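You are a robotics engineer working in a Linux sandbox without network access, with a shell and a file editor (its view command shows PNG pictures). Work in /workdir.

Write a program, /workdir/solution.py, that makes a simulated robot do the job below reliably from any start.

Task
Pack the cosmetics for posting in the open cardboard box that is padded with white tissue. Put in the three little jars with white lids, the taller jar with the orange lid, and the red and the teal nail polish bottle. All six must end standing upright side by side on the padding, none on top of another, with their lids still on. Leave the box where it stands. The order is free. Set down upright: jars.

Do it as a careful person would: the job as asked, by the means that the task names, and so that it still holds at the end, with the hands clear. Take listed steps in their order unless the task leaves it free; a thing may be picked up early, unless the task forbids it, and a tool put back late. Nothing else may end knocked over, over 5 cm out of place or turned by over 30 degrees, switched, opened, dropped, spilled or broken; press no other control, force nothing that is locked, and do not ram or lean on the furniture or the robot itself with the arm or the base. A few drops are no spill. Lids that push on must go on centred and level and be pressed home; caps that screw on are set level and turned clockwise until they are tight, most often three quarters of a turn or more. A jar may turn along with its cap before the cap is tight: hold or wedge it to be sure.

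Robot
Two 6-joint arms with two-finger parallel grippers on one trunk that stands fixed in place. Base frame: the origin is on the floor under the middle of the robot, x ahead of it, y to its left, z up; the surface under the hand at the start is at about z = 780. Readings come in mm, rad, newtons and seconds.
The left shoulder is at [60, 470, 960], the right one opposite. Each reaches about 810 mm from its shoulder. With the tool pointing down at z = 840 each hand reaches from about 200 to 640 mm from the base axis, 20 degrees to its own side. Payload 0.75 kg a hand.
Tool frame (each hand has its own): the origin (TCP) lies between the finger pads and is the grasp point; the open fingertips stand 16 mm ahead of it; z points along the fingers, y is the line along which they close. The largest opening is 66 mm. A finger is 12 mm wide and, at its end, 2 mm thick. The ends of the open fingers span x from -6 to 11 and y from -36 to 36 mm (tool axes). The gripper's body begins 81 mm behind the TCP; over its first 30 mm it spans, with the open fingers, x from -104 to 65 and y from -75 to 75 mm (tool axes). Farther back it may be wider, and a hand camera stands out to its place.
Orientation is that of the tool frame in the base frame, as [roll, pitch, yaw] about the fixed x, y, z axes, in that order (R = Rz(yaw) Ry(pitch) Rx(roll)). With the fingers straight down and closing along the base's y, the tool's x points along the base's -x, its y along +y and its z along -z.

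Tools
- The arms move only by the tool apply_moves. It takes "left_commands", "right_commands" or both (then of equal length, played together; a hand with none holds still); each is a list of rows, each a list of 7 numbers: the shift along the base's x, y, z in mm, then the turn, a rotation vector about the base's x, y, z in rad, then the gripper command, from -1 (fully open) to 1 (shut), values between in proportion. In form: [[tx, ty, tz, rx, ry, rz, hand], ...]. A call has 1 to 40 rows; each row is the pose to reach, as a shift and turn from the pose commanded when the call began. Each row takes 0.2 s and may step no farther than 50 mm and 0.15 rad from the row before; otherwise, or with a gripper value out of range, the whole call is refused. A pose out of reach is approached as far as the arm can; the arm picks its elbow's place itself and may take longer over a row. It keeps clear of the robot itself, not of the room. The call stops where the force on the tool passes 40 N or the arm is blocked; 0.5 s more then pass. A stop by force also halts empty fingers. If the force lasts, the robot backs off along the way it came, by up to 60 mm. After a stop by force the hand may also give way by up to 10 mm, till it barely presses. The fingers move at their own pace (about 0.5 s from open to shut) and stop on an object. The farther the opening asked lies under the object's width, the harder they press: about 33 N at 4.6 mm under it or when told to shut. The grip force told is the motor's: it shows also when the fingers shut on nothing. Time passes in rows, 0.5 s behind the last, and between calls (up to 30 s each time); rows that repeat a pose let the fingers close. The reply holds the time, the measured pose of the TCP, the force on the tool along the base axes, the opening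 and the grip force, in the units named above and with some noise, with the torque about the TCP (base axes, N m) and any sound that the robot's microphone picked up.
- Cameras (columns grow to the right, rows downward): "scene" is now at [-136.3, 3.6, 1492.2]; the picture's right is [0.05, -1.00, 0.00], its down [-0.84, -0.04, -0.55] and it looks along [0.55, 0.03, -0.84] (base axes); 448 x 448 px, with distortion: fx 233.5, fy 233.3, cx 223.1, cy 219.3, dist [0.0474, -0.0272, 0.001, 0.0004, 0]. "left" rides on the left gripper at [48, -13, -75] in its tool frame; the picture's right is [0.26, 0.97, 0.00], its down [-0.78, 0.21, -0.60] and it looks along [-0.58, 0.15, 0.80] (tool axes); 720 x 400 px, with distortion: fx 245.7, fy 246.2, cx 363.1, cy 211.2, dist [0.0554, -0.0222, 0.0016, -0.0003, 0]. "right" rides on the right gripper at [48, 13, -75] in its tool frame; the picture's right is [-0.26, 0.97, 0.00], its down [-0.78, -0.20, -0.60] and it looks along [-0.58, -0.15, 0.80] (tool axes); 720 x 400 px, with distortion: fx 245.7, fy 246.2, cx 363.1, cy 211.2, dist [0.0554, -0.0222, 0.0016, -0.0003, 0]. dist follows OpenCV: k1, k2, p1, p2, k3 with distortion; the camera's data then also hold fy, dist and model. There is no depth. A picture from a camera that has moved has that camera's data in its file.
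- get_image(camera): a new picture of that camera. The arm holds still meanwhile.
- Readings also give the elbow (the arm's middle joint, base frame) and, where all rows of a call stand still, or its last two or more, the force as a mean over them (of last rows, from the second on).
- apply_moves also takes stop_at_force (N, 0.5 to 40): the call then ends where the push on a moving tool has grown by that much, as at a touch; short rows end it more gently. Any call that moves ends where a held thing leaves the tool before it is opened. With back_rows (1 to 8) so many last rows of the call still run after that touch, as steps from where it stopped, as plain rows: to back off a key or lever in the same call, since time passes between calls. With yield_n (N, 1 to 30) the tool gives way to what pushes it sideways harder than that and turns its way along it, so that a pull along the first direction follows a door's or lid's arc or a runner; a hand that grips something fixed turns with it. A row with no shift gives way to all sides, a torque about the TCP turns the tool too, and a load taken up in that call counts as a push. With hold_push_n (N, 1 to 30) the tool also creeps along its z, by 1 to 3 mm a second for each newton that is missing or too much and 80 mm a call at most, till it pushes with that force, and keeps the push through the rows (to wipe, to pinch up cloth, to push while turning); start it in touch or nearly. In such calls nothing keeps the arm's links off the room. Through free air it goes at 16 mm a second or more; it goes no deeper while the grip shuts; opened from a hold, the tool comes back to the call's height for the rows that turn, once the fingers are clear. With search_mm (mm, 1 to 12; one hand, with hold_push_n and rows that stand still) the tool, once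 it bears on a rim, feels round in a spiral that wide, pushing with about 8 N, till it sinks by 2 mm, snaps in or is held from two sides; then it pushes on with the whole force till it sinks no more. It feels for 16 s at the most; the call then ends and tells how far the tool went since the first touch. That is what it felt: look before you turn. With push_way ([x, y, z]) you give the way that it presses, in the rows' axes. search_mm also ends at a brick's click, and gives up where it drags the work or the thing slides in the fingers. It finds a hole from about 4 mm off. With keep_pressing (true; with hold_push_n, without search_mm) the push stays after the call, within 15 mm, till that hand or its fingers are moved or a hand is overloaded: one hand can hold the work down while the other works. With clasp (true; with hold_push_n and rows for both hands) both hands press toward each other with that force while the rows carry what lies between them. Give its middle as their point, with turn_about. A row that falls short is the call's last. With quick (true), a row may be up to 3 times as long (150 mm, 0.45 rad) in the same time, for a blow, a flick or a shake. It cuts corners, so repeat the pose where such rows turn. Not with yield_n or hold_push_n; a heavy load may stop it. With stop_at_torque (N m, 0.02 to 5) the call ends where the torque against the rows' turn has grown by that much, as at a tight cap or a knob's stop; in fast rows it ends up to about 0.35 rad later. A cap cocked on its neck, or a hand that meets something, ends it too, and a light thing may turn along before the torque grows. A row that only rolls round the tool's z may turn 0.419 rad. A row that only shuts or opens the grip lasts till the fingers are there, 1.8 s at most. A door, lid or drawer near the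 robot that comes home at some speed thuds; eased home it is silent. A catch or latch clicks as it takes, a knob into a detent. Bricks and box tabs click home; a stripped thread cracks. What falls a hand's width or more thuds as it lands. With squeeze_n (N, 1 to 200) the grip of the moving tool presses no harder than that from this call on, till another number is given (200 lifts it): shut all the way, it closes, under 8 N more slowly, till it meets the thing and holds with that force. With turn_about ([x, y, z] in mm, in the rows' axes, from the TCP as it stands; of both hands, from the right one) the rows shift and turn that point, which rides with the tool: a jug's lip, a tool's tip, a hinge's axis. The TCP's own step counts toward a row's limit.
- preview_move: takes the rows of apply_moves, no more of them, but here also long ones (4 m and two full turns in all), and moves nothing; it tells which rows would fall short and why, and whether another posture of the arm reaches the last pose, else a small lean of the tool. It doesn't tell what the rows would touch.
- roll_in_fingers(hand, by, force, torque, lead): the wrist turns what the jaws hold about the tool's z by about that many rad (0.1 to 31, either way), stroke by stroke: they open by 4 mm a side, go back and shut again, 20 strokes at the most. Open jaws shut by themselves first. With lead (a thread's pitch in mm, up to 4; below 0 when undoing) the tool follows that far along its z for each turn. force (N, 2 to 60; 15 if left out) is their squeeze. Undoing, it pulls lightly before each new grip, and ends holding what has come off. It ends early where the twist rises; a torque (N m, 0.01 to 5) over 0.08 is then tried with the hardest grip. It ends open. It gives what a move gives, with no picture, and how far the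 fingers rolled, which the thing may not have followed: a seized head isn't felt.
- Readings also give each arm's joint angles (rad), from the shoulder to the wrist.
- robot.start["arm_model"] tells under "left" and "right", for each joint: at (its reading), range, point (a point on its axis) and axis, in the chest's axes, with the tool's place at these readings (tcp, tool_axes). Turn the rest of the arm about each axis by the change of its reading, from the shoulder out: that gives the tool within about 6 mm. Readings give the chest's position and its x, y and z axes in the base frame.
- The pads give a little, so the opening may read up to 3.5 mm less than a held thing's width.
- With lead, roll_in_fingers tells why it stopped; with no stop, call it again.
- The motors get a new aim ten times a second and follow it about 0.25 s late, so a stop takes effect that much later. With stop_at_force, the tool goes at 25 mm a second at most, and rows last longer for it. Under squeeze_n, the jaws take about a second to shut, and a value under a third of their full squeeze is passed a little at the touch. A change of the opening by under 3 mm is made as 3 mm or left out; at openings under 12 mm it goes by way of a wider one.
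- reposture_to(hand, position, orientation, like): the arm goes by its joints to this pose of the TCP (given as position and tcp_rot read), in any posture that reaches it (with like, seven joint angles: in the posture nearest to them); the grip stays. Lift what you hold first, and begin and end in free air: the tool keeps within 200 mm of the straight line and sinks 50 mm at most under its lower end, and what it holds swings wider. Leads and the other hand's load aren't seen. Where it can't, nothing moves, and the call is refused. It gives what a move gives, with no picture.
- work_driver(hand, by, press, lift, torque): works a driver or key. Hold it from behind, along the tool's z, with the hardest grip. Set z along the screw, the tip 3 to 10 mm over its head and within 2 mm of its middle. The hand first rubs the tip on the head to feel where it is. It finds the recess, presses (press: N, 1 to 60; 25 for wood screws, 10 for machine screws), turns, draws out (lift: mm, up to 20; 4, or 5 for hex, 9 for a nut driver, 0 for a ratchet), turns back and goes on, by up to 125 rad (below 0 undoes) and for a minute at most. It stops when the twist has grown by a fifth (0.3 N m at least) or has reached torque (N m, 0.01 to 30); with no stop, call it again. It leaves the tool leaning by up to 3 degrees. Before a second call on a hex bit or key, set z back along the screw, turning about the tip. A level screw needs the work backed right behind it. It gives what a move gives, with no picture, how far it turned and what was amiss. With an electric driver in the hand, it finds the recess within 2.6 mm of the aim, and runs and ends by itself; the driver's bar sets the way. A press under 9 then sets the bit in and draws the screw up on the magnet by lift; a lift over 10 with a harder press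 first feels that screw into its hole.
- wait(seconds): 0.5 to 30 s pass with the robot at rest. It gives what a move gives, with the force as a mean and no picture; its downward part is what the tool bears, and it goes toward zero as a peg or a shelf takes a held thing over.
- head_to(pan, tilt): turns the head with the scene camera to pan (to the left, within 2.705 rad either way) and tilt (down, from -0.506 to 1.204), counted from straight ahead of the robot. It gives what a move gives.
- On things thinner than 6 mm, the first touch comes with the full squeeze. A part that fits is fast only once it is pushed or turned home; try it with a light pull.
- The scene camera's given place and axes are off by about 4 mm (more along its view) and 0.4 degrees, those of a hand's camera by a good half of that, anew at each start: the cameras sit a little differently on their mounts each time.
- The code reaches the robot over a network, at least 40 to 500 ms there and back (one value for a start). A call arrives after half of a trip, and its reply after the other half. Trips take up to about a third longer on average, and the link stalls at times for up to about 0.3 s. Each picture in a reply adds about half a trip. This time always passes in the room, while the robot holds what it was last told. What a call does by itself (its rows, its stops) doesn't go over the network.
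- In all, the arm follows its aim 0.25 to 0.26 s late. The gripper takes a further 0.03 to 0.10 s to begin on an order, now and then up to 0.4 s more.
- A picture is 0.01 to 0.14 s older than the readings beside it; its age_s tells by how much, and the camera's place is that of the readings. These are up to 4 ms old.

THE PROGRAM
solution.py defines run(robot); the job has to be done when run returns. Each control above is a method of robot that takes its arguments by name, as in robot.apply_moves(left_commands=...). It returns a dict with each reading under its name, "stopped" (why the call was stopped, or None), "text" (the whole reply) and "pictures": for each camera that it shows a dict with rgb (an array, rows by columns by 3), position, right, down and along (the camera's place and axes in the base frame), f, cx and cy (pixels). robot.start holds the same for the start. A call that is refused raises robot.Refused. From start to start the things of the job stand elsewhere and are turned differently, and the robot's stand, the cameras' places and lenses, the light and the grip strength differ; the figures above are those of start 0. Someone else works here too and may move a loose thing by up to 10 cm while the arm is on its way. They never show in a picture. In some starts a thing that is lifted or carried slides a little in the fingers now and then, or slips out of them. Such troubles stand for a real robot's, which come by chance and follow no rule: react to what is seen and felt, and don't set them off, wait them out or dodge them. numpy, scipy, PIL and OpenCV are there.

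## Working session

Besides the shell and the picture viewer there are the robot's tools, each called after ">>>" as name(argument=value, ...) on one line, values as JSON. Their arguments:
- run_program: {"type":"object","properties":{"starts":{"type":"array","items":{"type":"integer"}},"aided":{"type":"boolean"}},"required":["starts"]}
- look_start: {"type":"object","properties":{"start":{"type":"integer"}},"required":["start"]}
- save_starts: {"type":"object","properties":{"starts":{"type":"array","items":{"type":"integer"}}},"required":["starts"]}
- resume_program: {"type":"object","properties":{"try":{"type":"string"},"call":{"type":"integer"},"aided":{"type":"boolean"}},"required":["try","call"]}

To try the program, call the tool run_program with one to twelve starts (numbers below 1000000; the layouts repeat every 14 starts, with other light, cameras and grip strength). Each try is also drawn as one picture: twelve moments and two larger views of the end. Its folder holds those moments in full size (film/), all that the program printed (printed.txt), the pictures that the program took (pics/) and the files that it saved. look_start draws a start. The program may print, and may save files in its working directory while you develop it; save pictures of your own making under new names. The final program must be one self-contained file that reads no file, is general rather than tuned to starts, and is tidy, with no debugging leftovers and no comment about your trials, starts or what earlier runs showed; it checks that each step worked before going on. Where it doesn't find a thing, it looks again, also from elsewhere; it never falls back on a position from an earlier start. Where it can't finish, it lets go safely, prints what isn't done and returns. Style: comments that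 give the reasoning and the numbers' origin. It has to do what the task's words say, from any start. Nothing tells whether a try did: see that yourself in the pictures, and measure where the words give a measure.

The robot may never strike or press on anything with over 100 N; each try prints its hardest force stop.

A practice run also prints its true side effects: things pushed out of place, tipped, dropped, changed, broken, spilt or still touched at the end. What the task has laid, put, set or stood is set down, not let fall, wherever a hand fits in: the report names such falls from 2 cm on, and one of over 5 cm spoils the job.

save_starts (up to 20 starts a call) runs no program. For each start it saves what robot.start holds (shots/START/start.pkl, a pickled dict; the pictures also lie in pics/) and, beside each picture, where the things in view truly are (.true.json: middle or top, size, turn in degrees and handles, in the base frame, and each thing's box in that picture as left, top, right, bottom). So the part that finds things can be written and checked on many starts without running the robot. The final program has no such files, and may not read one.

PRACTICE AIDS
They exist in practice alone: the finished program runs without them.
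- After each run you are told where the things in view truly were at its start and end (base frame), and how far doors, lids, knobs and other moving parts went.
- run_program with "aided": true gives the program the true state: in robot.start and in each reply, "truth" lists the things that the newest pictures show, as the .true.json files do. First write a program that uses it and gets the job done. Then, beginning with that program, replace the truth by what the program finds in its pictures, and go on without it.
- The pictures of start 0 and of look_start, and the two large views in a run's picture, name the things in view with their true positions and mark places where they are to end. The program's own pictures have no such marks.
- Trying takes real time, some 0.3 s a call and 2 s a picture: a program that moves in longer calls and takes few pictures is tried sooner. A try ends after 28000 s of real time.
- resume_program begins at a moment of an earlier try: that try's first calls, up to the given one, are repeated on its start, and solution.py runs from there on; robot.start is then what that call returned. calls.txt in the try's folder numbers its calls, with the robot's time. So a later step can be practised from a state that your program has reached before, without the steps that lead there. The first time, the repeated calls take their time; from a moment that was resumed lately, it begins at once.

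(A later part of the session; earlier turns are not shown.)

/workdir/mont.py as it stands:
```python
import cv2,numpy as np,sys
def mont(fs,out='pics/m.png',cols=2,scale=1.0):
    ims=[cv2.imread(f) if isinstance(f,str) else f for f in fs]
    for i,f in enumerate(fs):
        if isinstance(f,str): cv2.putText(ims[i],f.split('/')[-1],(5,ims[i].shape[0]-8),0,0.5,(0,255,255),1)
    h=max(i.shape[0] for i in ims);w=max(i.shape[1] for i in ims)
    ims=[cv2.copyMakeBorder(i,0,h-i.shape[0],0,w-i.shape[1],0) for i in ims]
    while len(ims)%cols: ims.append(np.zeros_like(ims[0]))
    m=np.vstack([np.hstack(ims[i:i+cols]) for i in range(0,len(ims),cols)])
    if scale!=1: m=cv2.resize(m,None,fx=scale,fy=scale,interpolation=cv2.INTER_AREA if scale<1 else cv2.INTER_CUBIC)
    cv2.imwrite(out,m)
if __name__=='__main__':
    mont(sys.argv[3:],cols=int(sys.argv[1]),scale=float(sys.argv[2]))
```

>>> run_program(starts=[0,1,3,4,5,6,8,9,12,13], aided=true)

```text
start 0: the program ran to its end; ended at 60 s after 51 calls; force stops 0; side effects: none; picture: runs/005_start0/film.png
truly, at the start (base frame, mm): eye cream jar middle [400.0, 240.0, 798.0], turned -90.0 degrees; tissue box top [396.0, 67.0, 783.0], turned -106.0 degrees; brow wax jar middle [310.0, 240.0, 793.0], turned -90.0 degrees; lip balm jar middle [350.0, 310.0, 791.0], turned -90.0 degrees; red nail polish bottle middle [400.0, -120.0, 809.0], turned -90.0 degrees; teal nail polish bottle middle [310.0, -120.0, 809.0], turned -90.0 degrees; night cream jar middle [350.0, -200.0, 822.0], turned -90.0 degrees; teal nail polish cap middle [310.0, -120.0, 836.0], turned -90.0 degrees; red nail polish cap middle [400.0, -120.0, 836.0], turned -90.0 degrees; night cream cap middle [350.0, -200.0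, 862.0], turned -90.0 degrees; eye cream cap middle [400.0, 240.0, 813.0], turned -90.0 degrees; brow wax cap middle [310.0, 240.0, 803.0], turned -90.0 degrees; lip balm cap middle [350.0, 310.0, 799.0], turned -90.0 degrees; tissue box middle [396.0, 67.0, 816.0], turned -106.0 degrees; hair roller middle [537.0, 295.0, 805.0], turned -90.0 degrees; gel pot middle [560.0, -115.0, 793.0], turned -90.0 degrees
truly, at the end (base frame, mm): eye cream jar middle [400.0, 240.0, 798.0], turned -90.0 degrees; tissue box top [396.0, 67.0, 783.0], turned -106.0 degrees; brow wax jar middle [310.0, 240.0, 793.0], turned -90.0 degrees; lip balm jar middle [350.0, 310.0, 791.0], turned -90.0 degrees; red nail polish bottle middle [400.0, -120.0, 809.0], turned -90.0 degrees; teal nail polish bottle middle [310.0, -120.0, 809.0], turned -90.0 degrees; night cream jar middle [350.0, -200.0, 822.0], turned -90.0 degrees; night cream cap middle [350.0, -200.0, 862.0], turned -90.0 degrees; lip balm cap middle [350.0, 310.0, 799.0], turned -90.0 degrees; brow wax cap middle [310.0, 240.0, 803.0], turned -90.0 degrees; eye cream cap middle [400.0, 240.0, 813.0], turned -90.0 degrees; teal nail polish cap middle [310.0, -120.0, 836.0], turned -90.0 degrees; hair roller middle [545.0, 395.0, 805.0], turned -90.0 degrees; hair roller middle [537.0, 295.0, 805.0], turned -90.0 degrees; red nail polish cap middle [400.0, -120.0, 836.0], turned -90.0 degrees; brush soap middle [538.0, -300.0, 790.0], turned -90.0 degrees
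truly, parts that move: nail kit drawer slides from 0 (shut) to 328 (open) mm: 0 at the start, 0 to 0 on the way, 0 at the end

start 1: the program ran to its end; ended at 78 s after 51 calls; force stops 0; side effects: none; picture: runs/005_start1/film.png
truly, at the start (base frame, mm): eye cream jar middle [350.0, 190.0, 798.0], turned -90.0 degrees; tissue box top [315.0, -2.0, 783.0], turned -169.0 degrees; brow wax jar middle [260.0, 190.0, 793.0], turned -90.0 degrees; lip balm jar middle [300.0, 260.0, 791.0], turned -90.0 degrees; red nail polish bottle middle [350.0, -170.0, 809.0], turned -90.0 degrees; teal nail polish bottle middle [260.0, -170.0, 809.0], turned -90.0 degrees; night cream jar middle [300.0, -250.0, 822.0], turned -90.0 degrees; teal nail polish cap middle [260.0, -170.0, 836.0], turned -90.0 degrees; night cream cap middle [300.0, -250.0, 862.0], turned -90.0 degrees; red nail polish cap middle [350.0, -170.0, 836.0], turned -90.0 degrees; eye cream cap middle [350.0, 190.0, 813.0], turned -90.0 degrees; brow wax cap middle [260.0, 190.0, 803.0], turned -90.0 degrees; lip balm cap middle [300.0, 260.0, 799.0], turned -90.0 degrees; tissue box middle [315.0, -2.0, 816.0], turned -169.0 degrees; hair roller middle [487.0, 245.0, 805.0], turned -90.0 degrees; hair roller middle [538.0, 185.0, 805.0], turned -90.0 degrees
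truly, at the end (base frame, mm): eye cream jar middle [350.0, 190.0, 798.0], turned -90.0 degrees; tissue box top [315.0, -2.0, 783.0], turned -169.0 degrees; brow wax jar middle [260.0, 190.0, 793.0], turned -90.0 degrees; red nail polish bottle middle [350.0, -170.0, 809.0], turned -90.0 degrees; teal nail polish bottle middle [260.0, -170.0, 809.0], turned -90.0 degrees; night cream jar middle [300.0, -250.0, 822.0], turned -90.0 degrees; night cream cap middle [300.0, -250.0, 862.0], turned -90.0 degrees; lip balm cap middle [300.0, 260.0, 799.0], turned -90.0 degrees; teal nail polish cap middle [260.0, -170.0, 836.0], turned -90.0 degrees; red nail polish cap middle [350.0, -170.0, 836.0], turned -90.0 degrees; eye cream cap middle [350.0, 190.0, 813.0], turned -90.0 degrees; brow wax cap middle [260.0, 190.0, 803.0], turned -90.0 degrees; hair roller middle [495.0, 345.0, 805.0], turned -90.0 degrees; brush soap middle [488.0, -350.0, 790.0], turned -90.0 degrees; hair roller middle [487.0, 245.0, 805.0], turned -90.0 degrees; straightener jaw middle [566.0, 435.0, 828.0], turned to 10.0 degrees (shut 10.0, open 0.0)
truly, parts that move: nail lamp key slides from 0 (shut) to 2 (open) mm: -0 at the start, -0 to -0 on the way, -0 at the end; straightener jaw turns from 10 (shut) to 0 (open) degrees: 10 at the start, 10 to 10 on the way, 10 at the end

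start 3: the program ran to its end; ended at 63 s after 51 calls; force stops 0; side effects: none; picture: runs/005_start3/film.png
truly, at the start (base frame, mm): eye cream jar middle [350.0, 190.0, 798.0], turned -90.0 degrees; tissue box top [307.0, 22.0, 783.0], turned 80.0 degrees; brow wax jar middle [260.0, 190.0, 793.0], turned -90.0 degrees; lip balm jar middle [300.0, 260.0, 791.0], turned -90.0 degrees; red nail polish bottle middle [350.0, -170.0, 809.0], turned -90.0 degrees; teal nail polish bottle middle [260.0, -170.0, 809.0], turned -90.0 degrees; night cream jar middle [300.0, -250.0, 822.0], turned -90.0 degrees; red nail polish cap middle [350.0, -170.0, 836.0], turned -90.0 degrees; teal nail polish cap middle [260.0, -170.0, 836.0], turned -90.0 degrees; night cream cap middle [300.0, -250.0, 862.0], turned -90.0 degrees; tissue box middle [307.0, 22.0, 816.0], turned 80.0 degrees; eye cream cap middle [350.0, 190.0, 813.0], turned -90.0 degrees; brow wax cap middle [260.0, 190.0, 803.0], turned -90.0 degrees; nail tip stand middle [510.0, -85.0, 797.0], turned -90.0 degrees; gel pot middle [510.0, -165.0, 793.0], turned -90.0 degrees; nail tip stand middle [510.0, -5.0, 797.0], turned -90.0 degrees
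truly, at the end (base frame, mm): eye cream jar middle [350.0, 190.0, 798.0], turned -90.0 degrees; tissue box top [307.0, 22.0, 783.0], turned 80.0 degrees; brow wax jar middle [260.0, 190.0, 793.0], turned -90.0 degrees; lip balm jar middle [300.0, 260.0, 791.0], turned -90.0 degrees; red nail polish bottle middle [350.0, -170.0, 809.0], turned -90.0 degrees; teal nail polish bottle middle [260.0, -170.0, 809.0], turned -90.0 degrees; night cream jar middle [300.0, -250.0, 822.0], turned -90.0 degrees; night cream cap middle [300.0, -250.0, 862.0], turned -90.0 degrees; lip balm cap middle [300.0, 260.0, 799.0], turned -90.0 degrees; teal nail polish cap middle [260.0, -170.0, 836.0], turned -90.0 degrees; red nail polish cap middle [350.0, -170.0, 836.0], turned -90.0 degrees; eye cream cap middle [350.0, 190.0, 813.0], turned -90.0 degrees; hair roller middle [495.0, 345.0, 805.0], turned -90.0 degrees; brow wax cap middle [260.0, 190.0, 803.0], turned -90.0 degrees; brush soap middle [488.0, -350.0, 790.0], turned -90.0 degrees; hair roller middle [487.0, 245.0, 805.0], turned -90.0 degrees

start 4: the program ran to its end; ended at 56 s after 51 calls; force stops 0; side effects: none; picture: runs/005_start4/film.png
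truly, at the start (base frame, mm): eye cream jar middle [350.0, 240.0, 798.0], turned -90.0 degrees; tissue box top [275.0, 82.0, 783.0], turned -91.0 degrees; lip balm jar middle [300.0, 310.0, 791.0], turned -90.0 degrees; red nail polish bottle middle [350.0, -120.0, 809.0], turned -90.0 degrees; teal nail polish bottle middle [260.0, -120.0, 809.0], turned -90.0 degrees; night cream jar middle [300.0, -200.0, 822.0], turned -90.0 degrees; red nail polish cap middle [350.0, -120.0, 836.0], turned -90.0 degrees; night cream cap middle [300.0, -200.0, 862.0], turned -90.0 degrees; teal nail polish cap middle [260.0, -120.0, 836.0], turned -90.0 degrees; tissue box middle [275.0, 82.0, 816.0], turned -91.0 degrees; gel pot middle [510.0, -115.0, 793.0], turned -90.0 degrees; nail tip stand middle [510.0, -35.0, 797.0], turned -90.0 degrees; nail tip stand middle [510.0, 45.0, 797.0], turned -90.0 degrees; eye cream cap middle [350.0, 240.0, 813.0], turned -90.0 degrees; nail lamp key middle [645.0, -75.0, 872.0], slid to -0.0 (shut 0.0, open 2.0); brow wax cap middle [260.0, 240.0, 803.0], turned -90.0 degrees
truly, at the end (base frame, mm): eye cream jar middle [350.0, 240.0, 798.0], turned -90.0 degrees; tissue box top [275.0, 82.0, 783.0], turned -91.0 degrees; lip balm jar middle [300.0, 310.0, 791.0], turned -90.0 degrees; red nail polish bottle middle [350.0, -120.0, 809.0], turned -90.0 degrees; teal nail polish bottle middle [260.0, -120.0, 809.0], turned -90.0 degrees; night cream jar middle [300.0, -200.0, 822.0], turned -90.0 degrees; lip balm cap middle [300.0, 310.0, 799.0], turned -90.0 degrees; night cream cap middle [300.0, -200.0, 862.0], turned -90.0 degrees; eye cream cap middle [350.0, 240.0, 813.0], turned -90.0 degrees; brow wax cap middle [260.0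, 240.0, 803.0], turned -90.0 degrees; hair roller middle [495.0, 395.0, 805.0], turned -90.0 degrees; hair roller middle [487.0, 295.0, 805.0], turned -90.0 degrees; brush soap middle [488.0, -300.0, 790.0], turned -90.0 degrees; teal nail polish cap middle [260.0, -120.0, 836.0], turned -90.0 degrees; red nail polish cap middle [350.0, -120.0, 836.0], turned -90.0 degrees; hair roller middle [550.0, 345.0, 805.0], turned -90.0 degrees
truly, parts that move: nail lamp key slides from 0 (shut) to 2 (open) mm: -0 at the start, -0 to -0 on the way, -0 at the end

start 5: the program ran to its end; ended at 62 s after 51 calls; force stops 0; side effects: none; picture: runs/005_start5/film.png
truly, at the start (base frame, mm): eye cream jar middle [350.0, 190.0, 798.0], turned -90.0 degrees; tissue box top [298.0, 19.0, 783.0], turned -117.0 degrees; brow wax jar middle [260.0, 190.0, 793.0], turned -90.0 degrees; lip balm jar middle [300.0, 260.0, 791.0], turned -90.0 degrees; red nail polish bottle middle [350.0, -170.0, 809.0], turned -90.0 degrees; teal nail polish bottle middle [260.0, -170.0, 809.0], turned -90.0 degrees; night cream jar middle [300.0, -250.0, 822.0], turned -90.0 degrees; eye cream cap middle [350.0, 190.0, 813.0], turned -90.0 degrees; teal nail polish cap middle [260.0, -170.0, 836.0], turned -90.0 degrees; brow wax cap middle [260.0, 190.0, 803.0], turned -90.0 degrees; red nail polish cap middle [350.0, -170.0, 836.0], turned -90.0 degrees; night cream cap middle [300.0, -250.0, 862.0], turned -90.0 degrees; lip balm cap middle [300.0, 260.0, 799.0], turned -90.0 degrees; tissue box middle [298.0, 19.0, 816.0], turned -117.0 degrees; hair roller middle [487.0, 245.0, 805.0], turned -90.0 degrees; hair roller middle [538.0, 185.0, 805.0],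 turned -90.0 degrees
truly, at the end (base frame, mm): eye cream jar middle [350.0, 190.0, 798.0], turned -90.0 degrees; tissue box top [298.0, 19.0, 783.0], turned -117.0 degrees; brow wax jar middle [260.0, 190.0, 793.0], turned -90.0 degrees; lip balm jar middle [300.0, 260.0, 791.0], turned -90.0 degrees; red nail polish bottle middle [350.0, -170.0, 809.0], turned -90.0 degrees; teal nail polish bottle middle [260.0, -170.0, 809.0], turned -90.0 degrees; night cream jar middle [300.0, -250.0, 822.0], turned -90.0 degrees; night cream cap middle [300.0, -250.0, 862.0], turned -90.0 degrees; lip balm cap middle [300.0, 260.0, 799.0], turned -90.0 degrees; red nail polish cap middle [350.0, -170.0, 836.0], turned -90.0 degrees; eye cream cap middle [350.0, 190.0, 813.0], turned -90.0 degrees; teal nail polish cap middle [260.0, -170.0, 836.0], turned -90.0 degrees; brow wax cap middle [260.0, 190.0, 803.0], turned -90.0 degrees; hair roller middle [495.0, 345.0, 805.0], turned -90.0 degrees; brush soap middle [488.0, -350.0, 790.0], turned -90.0 degrees; hair roller middle [487.0, 245.0, 805.0], turned -90.0 degrees

start 6: the program ran to its end; ended at 68 s after 51 calls; force stops 0; side effects: none; picture: runs/005_start6/film.png
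truly, at the start (base frame, mm): eye cream jar middle [400.0, 140.0, 798.0], turned -90.0 degrees; tissue box top [371.0, -83.0, 783.0], turned -19.0 degrees; brow wax jar middle [310.0, 140.0, 793.0], turned -90.0 degrees; lip balm jar middle [350.0, 210.0, 791.0], turned -90.0 degrees; red nail polish bottle middle [400.0, -220.0, 809.0], turned -90.0 degrees; teal nail polish bottle middle [310.0, -220.0, 809.0], turned -90.0 degrees; night cream jar middle [350.0, -300.0, 822.0], turned -90.0 degrees; eye cream cap middle [400.0, 140.0, 813.0], turned -90.0 degrees; brow wax cap middle [310.0, 140.0, 803.0], turned -90.0 degrees; teal nail polish cap middle [310.0, -220.0, 836.0], turned -90.0 degrees; night cream cap middle [350.0, -300.0, 862.0], turned -90.0 degrees; red nail polish cap middle [400.0, -220.0, 836.0], turned -90.0 degrees; lip balm cap middle [350.0, 210.0, 799.0], turned -90.0 degrees; tissue box middle [371.0, -83.0, 816.0], turned -19.0 degrees; hair roller middle [537.0, 195.0, 805.0], turned -90.0 degrees; sponge middle [575.0, 40.0, 796.0]
truly, at the end (base frame, mm): eye cream jar middle [400.0, 140.0, 798.0], turned -90.0 degrees; tissue box top [371.0, -83.0, 783.0], turned -19.0 degrees; brow wax jar middle [310.0, 140.0, 793.0], turned -90.0 degrees; red nail polish bottle middle [400.0, -220.0, 809.0], turned -90.0 degrees; teal nail polish bottle middle [310.0, -220.0, 809.0], turned -90.0 degrees; night cream jar middle [350.0, -300.0, 822.0], turned -90.0 degrees; night cream cap middle [350.0, -300.0, 862.0], turned -90.0 degrees; teal nail polish cap middle [310.0, -220.0, 836.0], turned -90.0 degrees; red nail polish cap middle [400.0, -220.0, 836.0], turned -90.0 degrees; lip balm cap middle [350.0, 210.0, 799.0], turned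 -90.0 degrees; brow wax cap middle [310.0, 140.0, 803.0], turned -90.0 degrees; eye cream cap middle [400.0, 140.0, 813.0], turned -90.0 degrees; brush soap middle [538.0, -400.0, 790.0], turned -90.0 degrees; hair roller middle [545.0, 295.0, 805.0], turned -90.0 degrees; straightener jaw middle [616.0, 385.0, 828.0], turned to 10.0 degrees (shut 10.0, open 0.0); tissue box middle [371.0, -83.0, 816.0], turned -19.0 degrees
truly, parts that move: straightener jaw turns from 10 (shut) to 0 (open) degrees: 10 at the start, 10 to 10 on the way, 10 at the end; nail kit drawer slides from 0 (shut) to 328 (open) mm: 0 at the start, 0 to 0 on the way, 0 at the end; nail lamp key slides from 0 (shut) to 2 (open) mm: -0 at the start, -0 to -0 on the way, -0 at the end

start 8: the program ran to its end; ended at 77 s after 51 calls; force stops 0; side effects: none; picture: runs/005_start8/film.png
truly, at the start (base frame, mm): eye cream jar middle [400.0, 140.0, 798.0], turned -90.0 degrees; tissue box top [338.0, -26.0, 783.0], turned 95.0 degrees; lip balm jar middle [350.0, 210.0, 791.0], turned -90.0 degrees; red nail polish bottle middle [400.0, -220.0, 809.0], turned -90.0 degrees; teal nail polish bottle middle [310.0, -220.0, 809.0], turned -90.0 degrees; night cream jar middle [350.0, -300.0, 822.0], turned -90.0 degrees; night cream cap middle [350.0, -300.0, 862.0], turned -90.0 degrees; red nail polish cap middle [400.0, -220.0, 836.0], turned -90.0 degrees; brow wax cap middle [310.0, 140.0, 803.0], turned -90.0 degrees; eye cream cap middle [400.0, 140.0, 813.0], turned -90.0 degrees; teal nail polish cap middle [310.0, -220.0, 836.0], turned -90.0 degrees; lip balm cap middle [350.0, 210.0, 799.0], turned -90.0 degrees; gel pot middle [560.0, -215.0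, 793.0], turned -90.0 degrees; tissue box middle [338.0, -26.0, 816.0], turned 95.0 degrees; nail tip stand middle [560.0, -135.0, 797.0], turned -90.0 degrees; brush soap middle [538.0, -400.0, 790.0], turned -90.0 degrees
truly, at the end (base frame, mm): eye cream jar middle [400.0, 140.0, 798.0], turned -90.0 degrees; tissue box top [338.0, -26.0, 783.0], turned 95.0 degrees; brow wax jar middle [310.0, 140.0, 793.0], turned -90.0 degrees; lip balm jar middle [350.0, 210.0, 791.0], turned -90.0 degrees; red nail polish bottle middle [400.0, -220.0, 809.0], turned -90.0 degrees; teal nail polish bottle middle [310.0, -220.0, 809.0], turned -90.0 degrees; night cream jar middle [350.0, -300.0, 822.0], turned -90.0 degrees; night cream cap middle [350.0, -300.0, 862.0], turned -90.0 degrees; teal nail polish cap middle [310.0, -220.0, 836.0], turned -90.0 degrees; red nail polish cap middle [400.0, -220.0, 836.0], turned -90.0 degrees; lip balm cap middle [350.0, 210.0, 799.0], turned -90.0 degrees; brow wax cap middle [310.0, 140.0, 803.0], turned -90.0 degrees; eye cream cap middle [400.0, 140.0, 813.0], turned -90.0 degrees; brush soap middle [538.0, -400.0, 790.0], turned -90.0 degrees; hair roller middle [545.0, 295.0, 805.0], turned -90.0 degrees; straightener jaw middle [616.0, 385.0, 828.0], turned to 10.0 degrees (shut 10.0, open 0.0)
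truly, parts that move: nail lamp key slides from 0 (shut) to 2 (open) mm: -0 at the start, -0 to -0 on the way, -0 at the end; straightener jaw turns from 10 (shut) to 0 (open) degrees: 10 at the start, 10 to 10 on the way, 10 at the end; nail kit drawer slides from 0 (shut) to 328 (open) mm: 0 at the start, 0 to 0 on the way, 0 at the end

start 9: the program ran to its end; ended at 62 s after 51 calls; force stops 0; side effects: none; picture: runs/005_start9/film.png
truly, at the start (base frame, mm): eye cream jar middle [400.0, 140.0, 798.0], turned -90.0 degrees; tissue box top [348.0, -31.0, 783.0], turned 106.0 degrees; brow wax jar middle [310.0, 140.0, 793.0], turned -90.0 degrees; lip balm jar middle [350.0, 210.0, 791.0], turned -90.0 degrees; red nail polish bottle middle [400.0, -220.0, 809.0], turned -90.0 degrees; teal nail polish bottle middle [310.0, -220.0, 809.0], turned -90.0 degrees; night cream jar middle [350.0, -300.0, 822.0], turned -90.0 degrees; teal nail polish cap middle [310.0, -220.0, 836.0], turned -90.0 degrees; night cream cap middle [350.0, -300.0, 862.0], turned -90.0 degrees; red nail polish cap middle [400.0, -220.0, 836.0], turned -90.0 degrees; brow wax cap middle [310.0, 140.0, 803.0], turned -90.0 degrees; eye cream cap middle [400.0, 140.0, 813.0], turned -90.0 degrees; tissue box middle [348.0, -31.0, 816.0], turned 106.0 degrees; lip balm cap middle [350.0, 210.0, 799.0], turned -90.0 degrees; nail tip stand middle [560.0, -135.0, 797.0], turned -90.0 degrees; gel pot middle [560.0, -215.0, 793.0], turned -90.0 degrees
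truly, at the end (base frame, mm): eye cream jar middle [400.0, 140.0, 798.0], turned -90.0 degrees; tissue box top [348.0, -31.0, 783.0], turned 106.0 degrees; brow wax jar middle [310.0, 140.0, 793.0], turned -90.0 degrees; lip balm jar middle [350.0, 210.0, 791.0], turned -90.0 degrees; red nail polish bottle middle [400.0, -220.0, 809.0], turned -90.0 degrees; teal nail polish bottle middle [310.0, -220.0, 809.0], turned -90.0 degrees; night cream jar middle [350.0, -300.0, 822.0], turned -90.0 degrees; night cream cap middle [350.0, -300.0, 862.0], turned -90.0 degrees; teal nail polish cap middle [310.0, -220.0, 836.0], turned -90.0 degrees; red nail polish cap middle [400.0, -220.0, 836.0], turned -90.0 degrees; lip balm cap middle [350.0, 210.0, 799.0], turned -90.0 degrees; brow wax cap middle [310.0, 140.0, 803.0], turned -90.0 degrees; eye cream cap middle [400.0, 140.0, 813.0], turned -90.0 degrees; brush soap middle [538.0, -400.0, 790.0], turned -90.0 degrees; hair roller middle [545.0, 295.0, 805.0], turned -90.0 degrees; straightener jaw middle [616.0, 385.0, 828.0], turned to 10.0 degrees (shut 10.0, open 0.0)
truly, parts that move: straightener jaw turns from 10 (shut) to 0 (open) degrees: 10 at the start, 10 to 10 on the way, 10 at the end; nail kit drawer slides from 0 (shut) to 328 (open) mm: 0 at the start, 0 to 0 on the way, 0 at the end

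start 12: the program ran to its end; ended at 60 s after 51 calls; force stops 0; side effects: none; picture: runs/005_start12/film.png
truly, at the start (base frame, mm): eye cream jar middle [350.0, 190.0, 798.0], turned -90.0 degrees; tissue box top [308.0, 10.0, 783.0], turned 89.0 degrees; brow wax jar middle [260.0, 190.0, 793.0], turned -90.0 degrees; lip balm jar middle [300.0, 260.0, 791.0], turned -90.0 degrees; red nail polish bottle middle [350.0, -170.0, 809.0], turned -90.0 degrees; teal nail polish bottle middle [260.0, -170.0, 809.0], turned -90.0 degrees; night cream jar middle [300.0, -250.0, 822.0], turned -90.0 degrees; teal nail polish cap middle [260.0, -170.0, 836.0], turned -90.0 degrees; eye cream cap middle [350.0, 190.0, 813.0], turned -90.0 degrees; red nail polish cap middle [350.0, -170.0, 836.0], turned -90.0 degrees; night cream cap middle [300.0, -250.0, 862.0], turned -90.0 degrees; brow wax cap middle [260.0, 190.0, 803.0], turned -90.0 degrees; lip balm cap middle [300.0, 260.0, 799.0], turned -90.0 degrees; tissue box middle [308.0, 10.0, 816.0], turned 89.0 degrees; hair roller middle [487.0, 245.0, 805.0], turned -90.0 degrees; hair roller middle [538.0, 185.0, 805.0], turned -90.0 degrees
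truly, at the end (base frame, mm): eye cream jar middle [350.0, 190.0, 798.0], turned -90.0 degrees; tissue box top [308.0, 10.0, 783.0], turned 89.0 degrees; brow wax jar middle [260.0, 190.0, 793.0], turned -90.0 degrees; lip balm jar middle [300.0, 260.0, 791.0], turned -90.0 degrees; red nail polish bottle middle [350.0, -170.0, 809.0], turned -90.0 degrees; teal nail polish bottle middle [260.0, -170.0, 809.0], turned -90.0 degrees; night cream jar middle [300.0, -250.0, 822.0], turned -90.0 degrees; night cream cap middle [300.0, -250.0, 862.0], turned -90.0 degrees; lip balm cap middle [300.0, 260.0, 799.0], turned -90.0 degrees; teal nail polish cap middle [260.0, -170.0, 836.0], turned -90.0 degrees; red nail polish cap middle [350.0, -170.0, 836.0], turned -90.0 degrees; eye cream cap middle [350.0, 190.0, 813.0], turned -90.0 degrees; hair roller middle [495.0, 345.0, 805.0], turned -90.0 degrees; brow wax cap middle [260.0, 190.0, 803.0], turned -90.0 degrees; brush soap middle [488.0, -350.0, 790.0], turned -90.0 degrees; hair roller middle [487.0, 245.0, 805.0], turned -90.0 degrees

start 13: the program ran to its end; ended at 71 s after 51 calls; force stops 0; side effects: none; picture: runs/005_start13/film.png
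truly, at the start (base frame, mm): eye cream jar middle [350.0, 240.0, 798.0], turned -90.0 degrees; tissue box top [346.0, 48.0, 783.0], turned -125.0 degrees; brow wax jar middle [260.0, 240.0, 793.0], turned -90.0 degrees; lip balm jar middle [300.0, 310.0, 791.0], turned -90.0 degrees; red nail polish bottle middle [350.0, -120.0, 809.0], turned -90.0 degrees; teal nail polish bottle middle [260.0, -120.0, 809.0], turned -90.0 degrees; night cream jar middle [300.0, -200.0, 822.0], turned -90.0 degrees; red nail polish cap middle [350.0, -120.0, 836.0], turned -90.0 degrees; night cream cap middle [300.0, -200.0, 862.0], turned -90.0 degrees; teal nail polish cap middle [260.0, -120.0, 836.0], turned -90.0 degrees; eye cream cap middle [350.0, 240.0, 813.0], turned -90.0 degrees; tissue box middle [346.0, 48.0, 816.0], turned -125.0 degrees; brow wax cap middle [260.0, 240.0, 803.0], turned -90.0 degrees; lip balm cap middle [300.0, 310.0, 799.0], turned -90.0 degrees; hair roller middle [487.0, 295.0, 805.0], turned -90.0 degrees; nail tip stand middle [510.0, -35.0, 797.0], turned -90.0 degrees
truly, at the end (base frame, mm): eye cream jar middle [350.0, 240.0, 798.0], turned -90.0 degrees; tissue box top [346.0, 48.0, 783.0], turned -125.0 degrees; brow wax jar middle [260.0, 240.0, 793.0], turned -90.0 degrees; red nail polish bottle middle [350.0, -120.0, 809.0], turned -90.0 degrees; teal nail polish bottle middle [260.0, -120.0, 809.0], turned -90.0 degrees; night cream jar middle [300.0, -200.0, 822.0], turned -90.0 degrees; night cream cap middle [300.0, -200.0, 862.0], turned -90.0 degrees; lip balm cap middle [300.0, 310.0, 799.0], turned -90.0 degrees; eye cream cap middle [350.0, 240.0, 813.0], turned -90.0 degrees; brow wax cap middle [260.0, 240.0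, 803.0], turned -90.0 degrees; hair roller middle [495.0, 395.0, 805.0], turned -90.0 degrees; hair roller middle [487.0, 295.0, 805.0], turned -90.0 degrees; brush soap middle [488.0, -300.0, 790.0], turned -90.0 degrees; teal nail polish cap middle [260.0, -120.0, 836.0], turned -90.0 degrees; red nail polish cap middle [350.0, -120.0, 836.0], turned -90.0 degrees; hair roller middle [550.0, 345.0, 805.0], turned -90.0 degrees
```

```bash
cd /workdir; cp -r runs/004_start2 runs/005_start2; python3 - <<'E'
import json,pickle
T={t['name']:t for c in ['scene','left','right'] for t in json.load(open(f'shots/2/pics/000_{c}.true.json'))['things'] if 'centre' in t}
pickle.dump(T,open('runs/005_start2/truth.pkl','wb'))
E
cat > fr.py <<'E'
import numpy as np,pickle,glob
from scipy.spatial.transform import Rotation as Rot
class Kin:
    def __init__(s,m):
        k=[0,1,3,4,5,6]
        s.at=np.array(m['at'])[k];s.pt=np.array(m['point'])[k]+[0,0,960];s.ax=np.array(m['axis'])[k];s.ax/=np.linalg.norm(s.ax,axis=1)[:,None]
        s.p=np.array(m['tcp'])+[0,0,960];s.R=Rot.from_matrix(np.array(m['tool_axes']).T).as_matrix()
    def fk(s,q):
        R=np.eye(3);t=np.zeros(3);ax=[];pt=[]
        for a,c,d in zip(s.ax,s.pt,q-s.at):
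            ax.append(R@a);pt.append(R@c+t);Q=Rot.from_rotvec(a*d).as_matrix();t=t+R@(c-Q@c);R=R@Q
        p=R@s.p+t
        return p,R@s.R,np.r_[np.cross(ax,p-np.array(pt)).T,np.array(ax).T]
    def ik(s,p,R,q):
        for i in range(20):
            a,B,J=s.fk(q);e=np.r_[p-a,Rot.from_matrix(R@B.T).as_rotvec()];q=q+np.linalg.solve(J,e)
            if np.abs(e).max()<1e-6:break
        return q
if __name__=='__main__':
  for d in sorted(glob.glob('runs/005_start*')):
    n=int(d.split('start')[1]);st=pickle.load(open(f'shots/{n}/start.pkl','rb'));M=pickle.load(open(d+'/moves.pkl','rb'))
    for side in ['left','right']:
        K=Kin(st['arm_model'][side]);rows=[]
        for s,p0,R0,p1,R1,o in M:
            if s!=side:continue
            q=np.array(o[s+'_joint angles'])[[0,1,3,4,5,6]]
            qc=K.ik(p1,R1,q);qr=K.ik(np.array(o[s+'_position']),Rot.from_euler('xyz',o[s+'_tcp_rot']).as_matrix(),q)
            f=min(1,25/max(np.linalg.norm(p1-p0),1));qb=K.ik(p1+(p0-p1)*f,Rot.from_rotvec(f*Rot.from_matrix(R0@R1.T).as_rotvec()).as_matrix()@R1,q)
            rows.append(np.r_[qc-qr,qc-qb])
        r=np.array(rows)*1000
        print(n,side[0],' | '.join(f"{np.median(r[r[:,6+j]>12,j]) if (r[:,6+j]>12).any() else np.nan:5.1f} {np.median(r[r[:,6+j]<-12,j]) if (r[:,6+j]<-12).any() else np.nan:5.1f} s{np.std(r[r[:,6+j]>12,j]):.1f}" for j in range(6)))
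E
python3 fr.py 2>/dev/null
```

```text
0 l   3.4  -7.5 s6.0 |  17.1 -12.8 s6.1 |  -1.0 -13.2 s16.5 |   nan   nan snan |   4.4  -9.7 s13.4 |   1.4  -0.9 s2.4
0 r   0.3  -4.6 s4.3 |  21.9 -15.9 s4.3 |   4.6 -18.4 s12.1 |  -0.6   5.3 s12.8 |  -4.0 -15.2 s11.6 |   3.2  -1.8 s4.0
1 l   7.2  -2.3 s4.0 |  19.2 -12.9 s7.9 |   7.7 -13.4 s6.6 |   nan   nan snan |  -2.7 -14.4 s5.6 |   2.2  -1.1 s4.6
1 r   8.9   2.4 s1.7 |  19.5 -14.5 s4.2 |   8.1 -16.9 s8.5 |  -1.5   5.1 s14.2 |  -1.3 -13.0 s6.4 |   3.4   1.5 s2.6
12 l   5.4  -2.0 s1.9 |  23.9 -11.5 s6.1 |  -0.8 -20.5 s11.0 |   nan   nan snan |   2.3  -8.8 s11.8 |   2.9   2.2 s3.7
12 r   8.8   1.0 s3.8 |  20.0 -14.8 s7.6 |   7.0 -15.1 s7.9 |  -2.8   3.9 s12.9 |  -1.4 -12.4 s6.5 |   5.5   0.6 s7.0
13 l   5.2  -4.0 s2.9 |  19.4 -11.0 s4.5 |  -0.1 -15.7 s9.8 |   nan   nan snan |   3.3 -11.1 s7.5 |   2.6  -3.7 s2.5
13 r   8.1   2.0 s4.9 |  21.9 -13.8 s6.8 |   2.8 -13.6 s12.3 |  -0.4  11.2 s17.2 |  -3.4 -13.1 s6.8 |   2.8   2.9 s1.9
2 l   8.7  -0.9 s3.7 |  16.4 -12.8 s6.8 |  -4.0 -24.5 s8.4 |   nan   nan snan |   8.0  -2.4 s4.8 |   5.8   2.1 s6.0
2 r   2.9   5.3 s5.4 |  15.3 -19.6 s9.9 |   9.9  -1.2 s13.0 |  -3.0   6.4 s15.2 | -13.4 -25.1 s10.5 |   2.7   4.9 s3.9
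3 l   5.3  -0.8 s3.5 |  23.5 -14.7 s3.8 |   1.7 -15.1 s13.0 |   nan   nan snan |   4.8  -8.9 s11.6 |   6.8   3.8 s4.8
3 r   6.5  -4.4 s4.9 |  18.7 -17.2 s6.9 |  16.5  -3.0 s11.2 |  -1.5   5.0 s14.2 |  -7.2 -20.5 s6.1 |   4.3   2.1 s0.8
4 l   6.0  -0.4 s6.8 |  19.6  -8.4 s4.7 |  -4.6 -21.7 s6.7 |   nan   nan snan |   9.5  -4.8 s8.0 |   8.0   2.4 s7.8
4 r   8.8   5.5 s6.3 |  15.6 -18.6 s4.2 |  10.4  -5.4 s7.1 |  -1.4   6.8 s14.2 |  -5.6 -14.6 s5.9 |   1.9   2.4 s3.6
5 l   4.5  -4.0 s6.0 |  23.7  -9.3 s4.9 |  -1.5 -20.2 s11.9 |   nan   nan snan |   5.0  -6.0 s7.8 |   4.7   1.8 s2.2
5 r  11.5   8.0 s5.5 |  24.4 -14.1 s6.5 |  -0.2 -19.3 s11.5 |  -0.7   3.9 s14.0 |   5.4  -5.6 s5.3 |   9.8   4.9 s4.6
6 l   7.0  -0.2 s5.3 |  20.5 -10.7 s15.4 |  13.1  -5.2 s17.2 | -11.8 -17.4 s5.0 |  -9.4 -23.1 s20.1 |   2.7  -1.8 s10.9
6 r   3.8  -7.0 s5.4 |  19.7 -15.5 s6.1 |   3.9 -19.3 s7.2 |   0.8   2.5 s9.5 |   1.4  -7.9 s6.9 |   0.8  -2.4 s4.0
8 l   0.3  -3.8 s4.9 |  19.7 -17.3 s2.6 |   4.4 -20.7 s11.5 |   nan   3.5 snan |   9.0  -2.5 s9.9 |   0.1  -1.2 s1.4
8 r   7.4  -3.1 s3.6 |  18.5 -18.7 s2.8 |   6.9 -14.0 s6.5 |   4.6   9.6 s11.3 |  -0.0  -7.7 s6.4 |   3.8  -0.1 s3.2
9 l   7.0   0.3 s4.8 |  26.0 -10.0 s4.7 |  -5.9 -24.3 s17.0 |   nan  -0.7 snan |   8.2  -3.3 s11.6 |   5.7   4.4 s4.3
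9 r   9.7  -9.6 s5.5 |  20.5 -16.5 s3.2 |   2.2 -16.8 s6.4 |  -1.2   5.0 s12.5 |   4.5  -9.3 s6.8 |   5.5  -0.1 s3.1
```

```bash
cd /workdir; python3 - <<'E'
import pickle,cv2
from mont import mont
ims=[]
for n in [1,2,4,6,8,13]:
    L=pickle.load(open(f'runs/005_start{n}/log.pkl','rb'))
    for tag,cam,o,l in L:
        if tag.startswith('box0') or (tag.startswith('box1') and cam=='left'):
            im=o['pictures'][cam]['rgb'][...,::-1].copy(); cv2.putText(im,f'{n} {cam} {tag}',(5,390),0,.8,(0,255,255),2); ims.append(im)
mont(ims,cols=3,scale=.75)
E
```

```text
(no output)
```

View /workdir/pics/m.png

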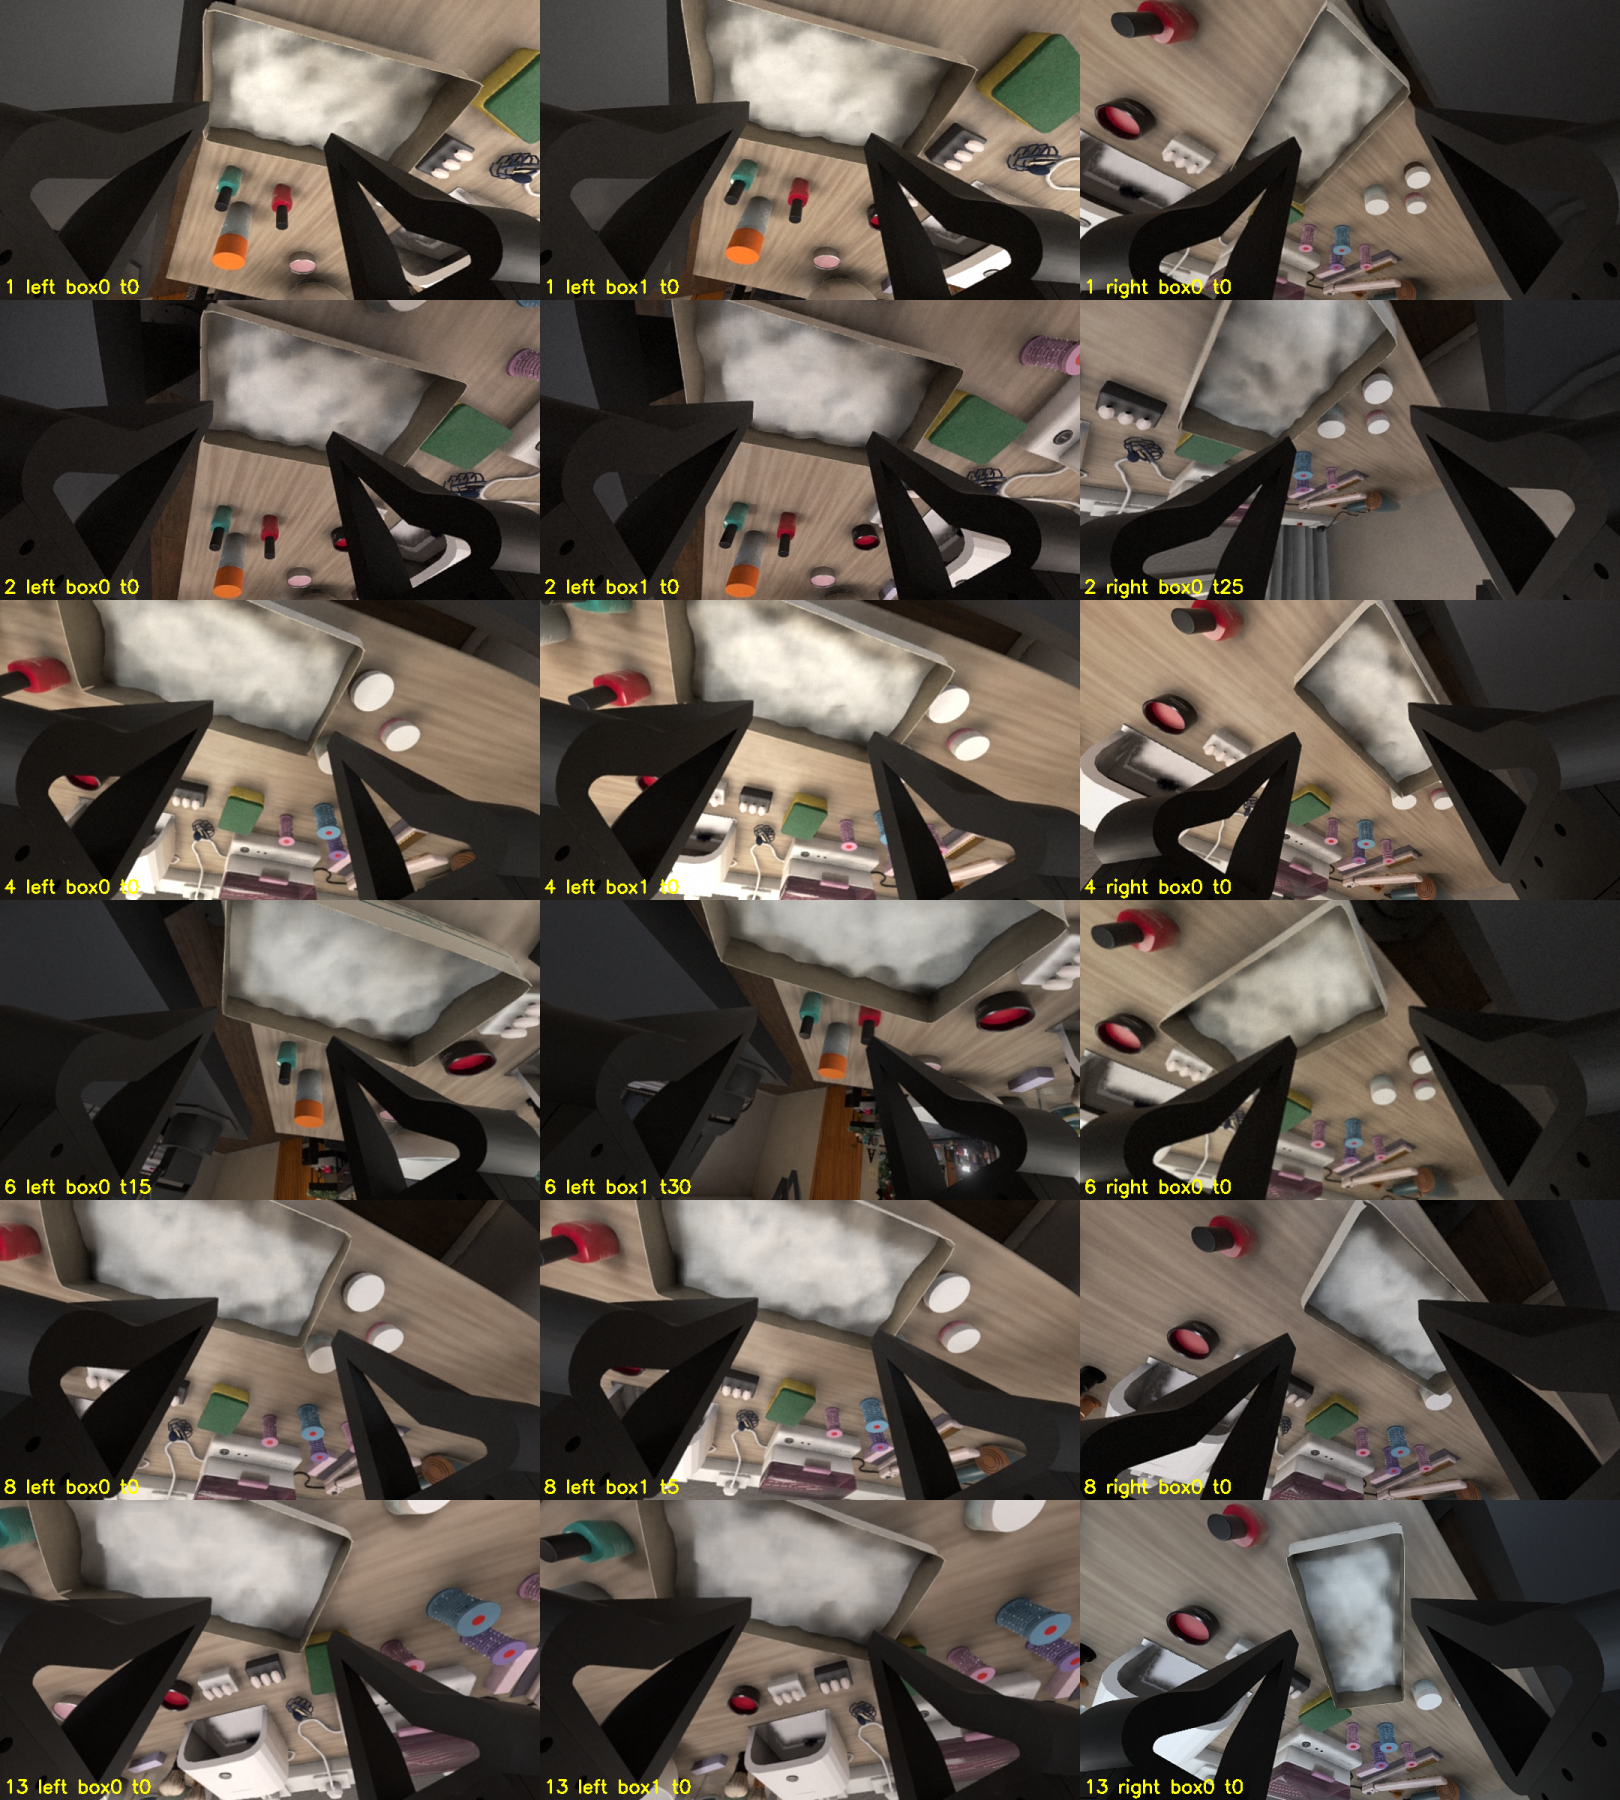

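```bash
cd /workdir; cat > plan0.py <<'E'
import numpy as np,time,sys
def hand_points(w):
    P=[]
    for h in (0,12,24,36,48,58,70):
        out=w/2+min(2+.43*h,27); inn=w/2
        x0,x1=-2-.47*h,9+.3*h
        for s in(-1,1):
            P+=[(x0,s*out,16-h),(x1,s*out,16-h),((x0+x1)/2,s*out,16-h),(x0,s*inn,16-h),(x1,s*inn,16-h)]
    P+=[(x,y,-81) for x in(-32,0,30) for y in (-75,-55,55,75)]
    P+=[(x,y,-70) for x in(45,65) for y in(-20,0,20)]
    P+=[(x,y,-81) for x in(-104,-80,-55) for y in(-22,22)]
    return np.array(P)
# r, height, grip dia, tcp height above foot, side
IT=[(19,26,38,22,1),(20,30,40,24,1),(22,40,44,33,1),(17,72,18,60,-1),(17,72,18,60,-1),(24.5,97,49,82,-1)]
def prism(d,dz): return np.where((d>0)&(dz>0),np.hypot(d,dz),np.maximum(d,dz))
def evalu(X,box,detail=False):
    c,s=np.cos(box[2]),np.sin(box[2]);T=[];pen=0
    for i,(r,H,gd,tz,sd) in enumerate(IT):
        u,v,ph,ta=X[:,i].T;P=HP[i]
        f=-P[:,0]*np.cos(ta)[:,None]+P[:,2]*np.sin(ta)[:,None]; z=tz+3-P[:,0]*np.sin(ta)[:,None]-P[:,2]*np.cos(ta)[:,None]
        a=(ph-box[2])[:,None]
        U=u[:,None]+f*np.cos(a)-P[:,1]*np.sin(a);V=v[:,None]+f*np.sin(a)+P[:,1]*np.cos(a)
        T.append(prism(np.minimum(111-abs(U),54-abs(V)),z-72).min(1))
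        T.append(np.minimum(111-abs(u),54-abs(v))-r-2)
        for j in range(i):
            T.append(np.hypot(u-X[:,j,0],v-X[:,j,1])-r-IT[j][0]-2)
            T.append(prism(np.hypot(U-X[:,j,0,None],V-X[:,j,1,None])-IT[j][0],z-3-IT[j][1]).min(1)-1)
        x=box[0]+c*u-s*v-60;y=box[1]+s*u+c*v-470*sd
        zt=(852 if i<5 else 855)+18+tz-960+200*np.cos(ta)
        D=np.sqrt((x-200*np.sin(ta)*np.cos(ph))**2+(y-200*np.sin(ta)*np.sin(ph))**2+zt**2)
        T.append((592-D)/1+8)
        dy=abs((ph-np.arctan2(y,x)+np.pi)%(2*np.pi)-np.pi)
        pen=pen+.02*(ta/.3)**2+.01*dy**2+np.maximum(dy-2,0)
    T=np.array(T)
    if detail: return T.min(0)
    return np.log(np.exp(-np.clip(T,-60,60)/3).sum(0)+pen*.3)
HP=[hand_points(it[2]+8) for it in IT]
def plan(box,seed=0,N=150,G=700):
    rng=np.random.default_rng(seed)
    def rnd(n): return np.c_[rng.uniform(-90,90,n),rng.uniform(-35,35,n),rng.uniform(-np.pi,np.pi,n),abs(rng.normal(0,.15,n))]
    X=rnd(N*6).reshape(N,6,4);F=evalu(X,box);k=np.arange(N)
    for g in range(G):
        Y=X.copy();i=rng.integers(0,6,N);sc=np.exp(rng.uniform(-3,0,N))[:,None]
        Y[k,i]+=rng.normal(size=(N,4))*[30,20,1,.15]*sc*(rng.random((N,4))<.6)
        j=rng.random(N)<.1; Y[k[j],i[j]]=rnd(j.sum())
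        Y[...,3]=Y[...,3].clip(0,.6)
        E=evalu(Y,box);b=E<F;X[b]=Y[b];F[b]=E[b]
        if g>G*.4 and g%40==0:
            o=np.argsort(F);X[o[N//2:]]=X[o[:N-N//2]];F[o[N//2:]]=F[o[:N-N//2]]
    b=F.argmin();return X[b],F[b],evalu(X[b:b+1],box,True)[0]
LAY=[(396,67,-106),(315,-2,-169),(372,128,-175),(307,22,80),(275,82,-91),(298,19,-117),(371,-83,-19),(367,30,-86),(338,-26,95),(348,-31,106),(380,15,-96),(301,-5,-113),(308,10,89),(346,48,-125)]
if __name__=='__main__':
  for n,(x,y,a) in enumerate(LAY):
    t=time.time();X,F,c=plan((x,y,np.radians(a)))
    print(n,f'{time.time()-t:.1f}s F {F:.2f} clear {c:.1f}',' '.join(f'({u:.0f},{v:.0f},{(np.degrees(p)-a+180)%360-180:.0f},{np.degrees(t):.0f})' for u,v,p,t in X))
E
python3 plan0.py
```

```text
0 5.4s F 0.36 clear 5.2 (-35,23,91,11) (26,-13,-84,9) (-80,-0,0,1) (75,-29,-86,4) (-25,-22,-157,33) (75,20,-131,9)
1 6.2s F -0.18 clear 7.1 (25,25,89,11) (50,-18,92,0) (-48,22,97,15) (-69,-24,-102,20) (83,18,179,7) (-10,-19,-127,5)
2 6.4s F 0.76 clear 2.3 (-50,26,90,12) (50,-20,90,0) (-56,-23,90,0) (84,21,-79,21) (34,29,-94,22) (-3,-5,-125,34)
3 5.9s F -0.22 clear 6.4 (54,-25,-91,13) (-12,-24,-90,12) (18,20,-90,0) (72,19,4,15) (-36,23,89,18) (-72,-16,47,0)
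4 6.3s F 0.11 clear 6.3 (-53,-26,-88,12) (13,-21,-89,10) (-37,23,90,9) (63,-27,-89,4) (18,27,94,16) (78,21,46,0)
5 5.3s F 0.14 clear 8.2 (-17,-23,-90,10) (51,-23,-89,12) (21,22,89,10) (75,22,-90,2) (-29,21,-108,6) (-73,-8,-152,26)
6 6.2s F 0.80 clear 3.4 (-57,-26,-92,14) (-38,17,-90,8) (3,-16,-61,21) (76,29,86,9) (22,28,84,18) (63,-21,-69,0)
7 5.6s F 0.07 clear 4.1 (-28,-22,-91,11) (-20,25,91,13) (-77,-1,1,4) (24,-23,-101,5) (33,24,89,6) (76,-11,148,19)
8 6.1s F -0.23 clear 6.9 (13,23,91,11) (53,-25,-89,13) (-16,-23,-97,17) (-39,25,-88,6) (66,24,-90,5) (-75,-15,39,0)
9 5.6s F 0.01 clear 7.4 (53,-20,90,0) (-14,-20,-100,14) (19,22,-90,0) (-39,24,68,22) (73,22,70,0) (-75,-13,35,17)
10 6.3s F 0.24 clear 6.7 (-53,-24,-90,11) (10,-21,-89,7) (-34,23,90,9) (60,-27,90,1) (21,26,87,9) (78,21,40,0)
11 5.9s F -0.20 clear 7.8 (19,24,89,11) (41,-23,-88,12) (-44,20,90,7) (-81,-16,-170,16) (-12,-23,91,4) (77,20,143,4)
12 6.3s F -0.32 clear 7.7 (48,-20,-92,9) (-21,-22,-90,10) (12,20,-90,0) (81,16,12,22) (-48,26,80,13) (-77,-19,43,6)
13 6.0s F 0.25 clear 4.8 (-24,24,90,11) (24,-13,-81,7) (-76,-0,-1,2) (53,27,90,1) (-23,-23,-127,26) (78,-21,130,13)
```

```bash
cd /workdir; python3 - <<'E'
import pickle,cv2,numpy as np
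from mont import mont
ims=[]
for n in [1,2,4,6,8,13]:
    L=pickle.load(open(f'runs/005_start{n}/log.pkl','rb'))
    row=[]
    for tag,cam,o,l in L:
        im=o['pictures'][cam]['rgb'][...,::-1]
        if tag.startswith('hover'): row.append(im[0:220,270:450])
        if tag=='survey0': row.append(im[0:220,180:540])
    ims.append(np.hstack(row))
cv2.imwrite('pics/m.png',np.vstack(ims))
E
```

```text
(no output)
```

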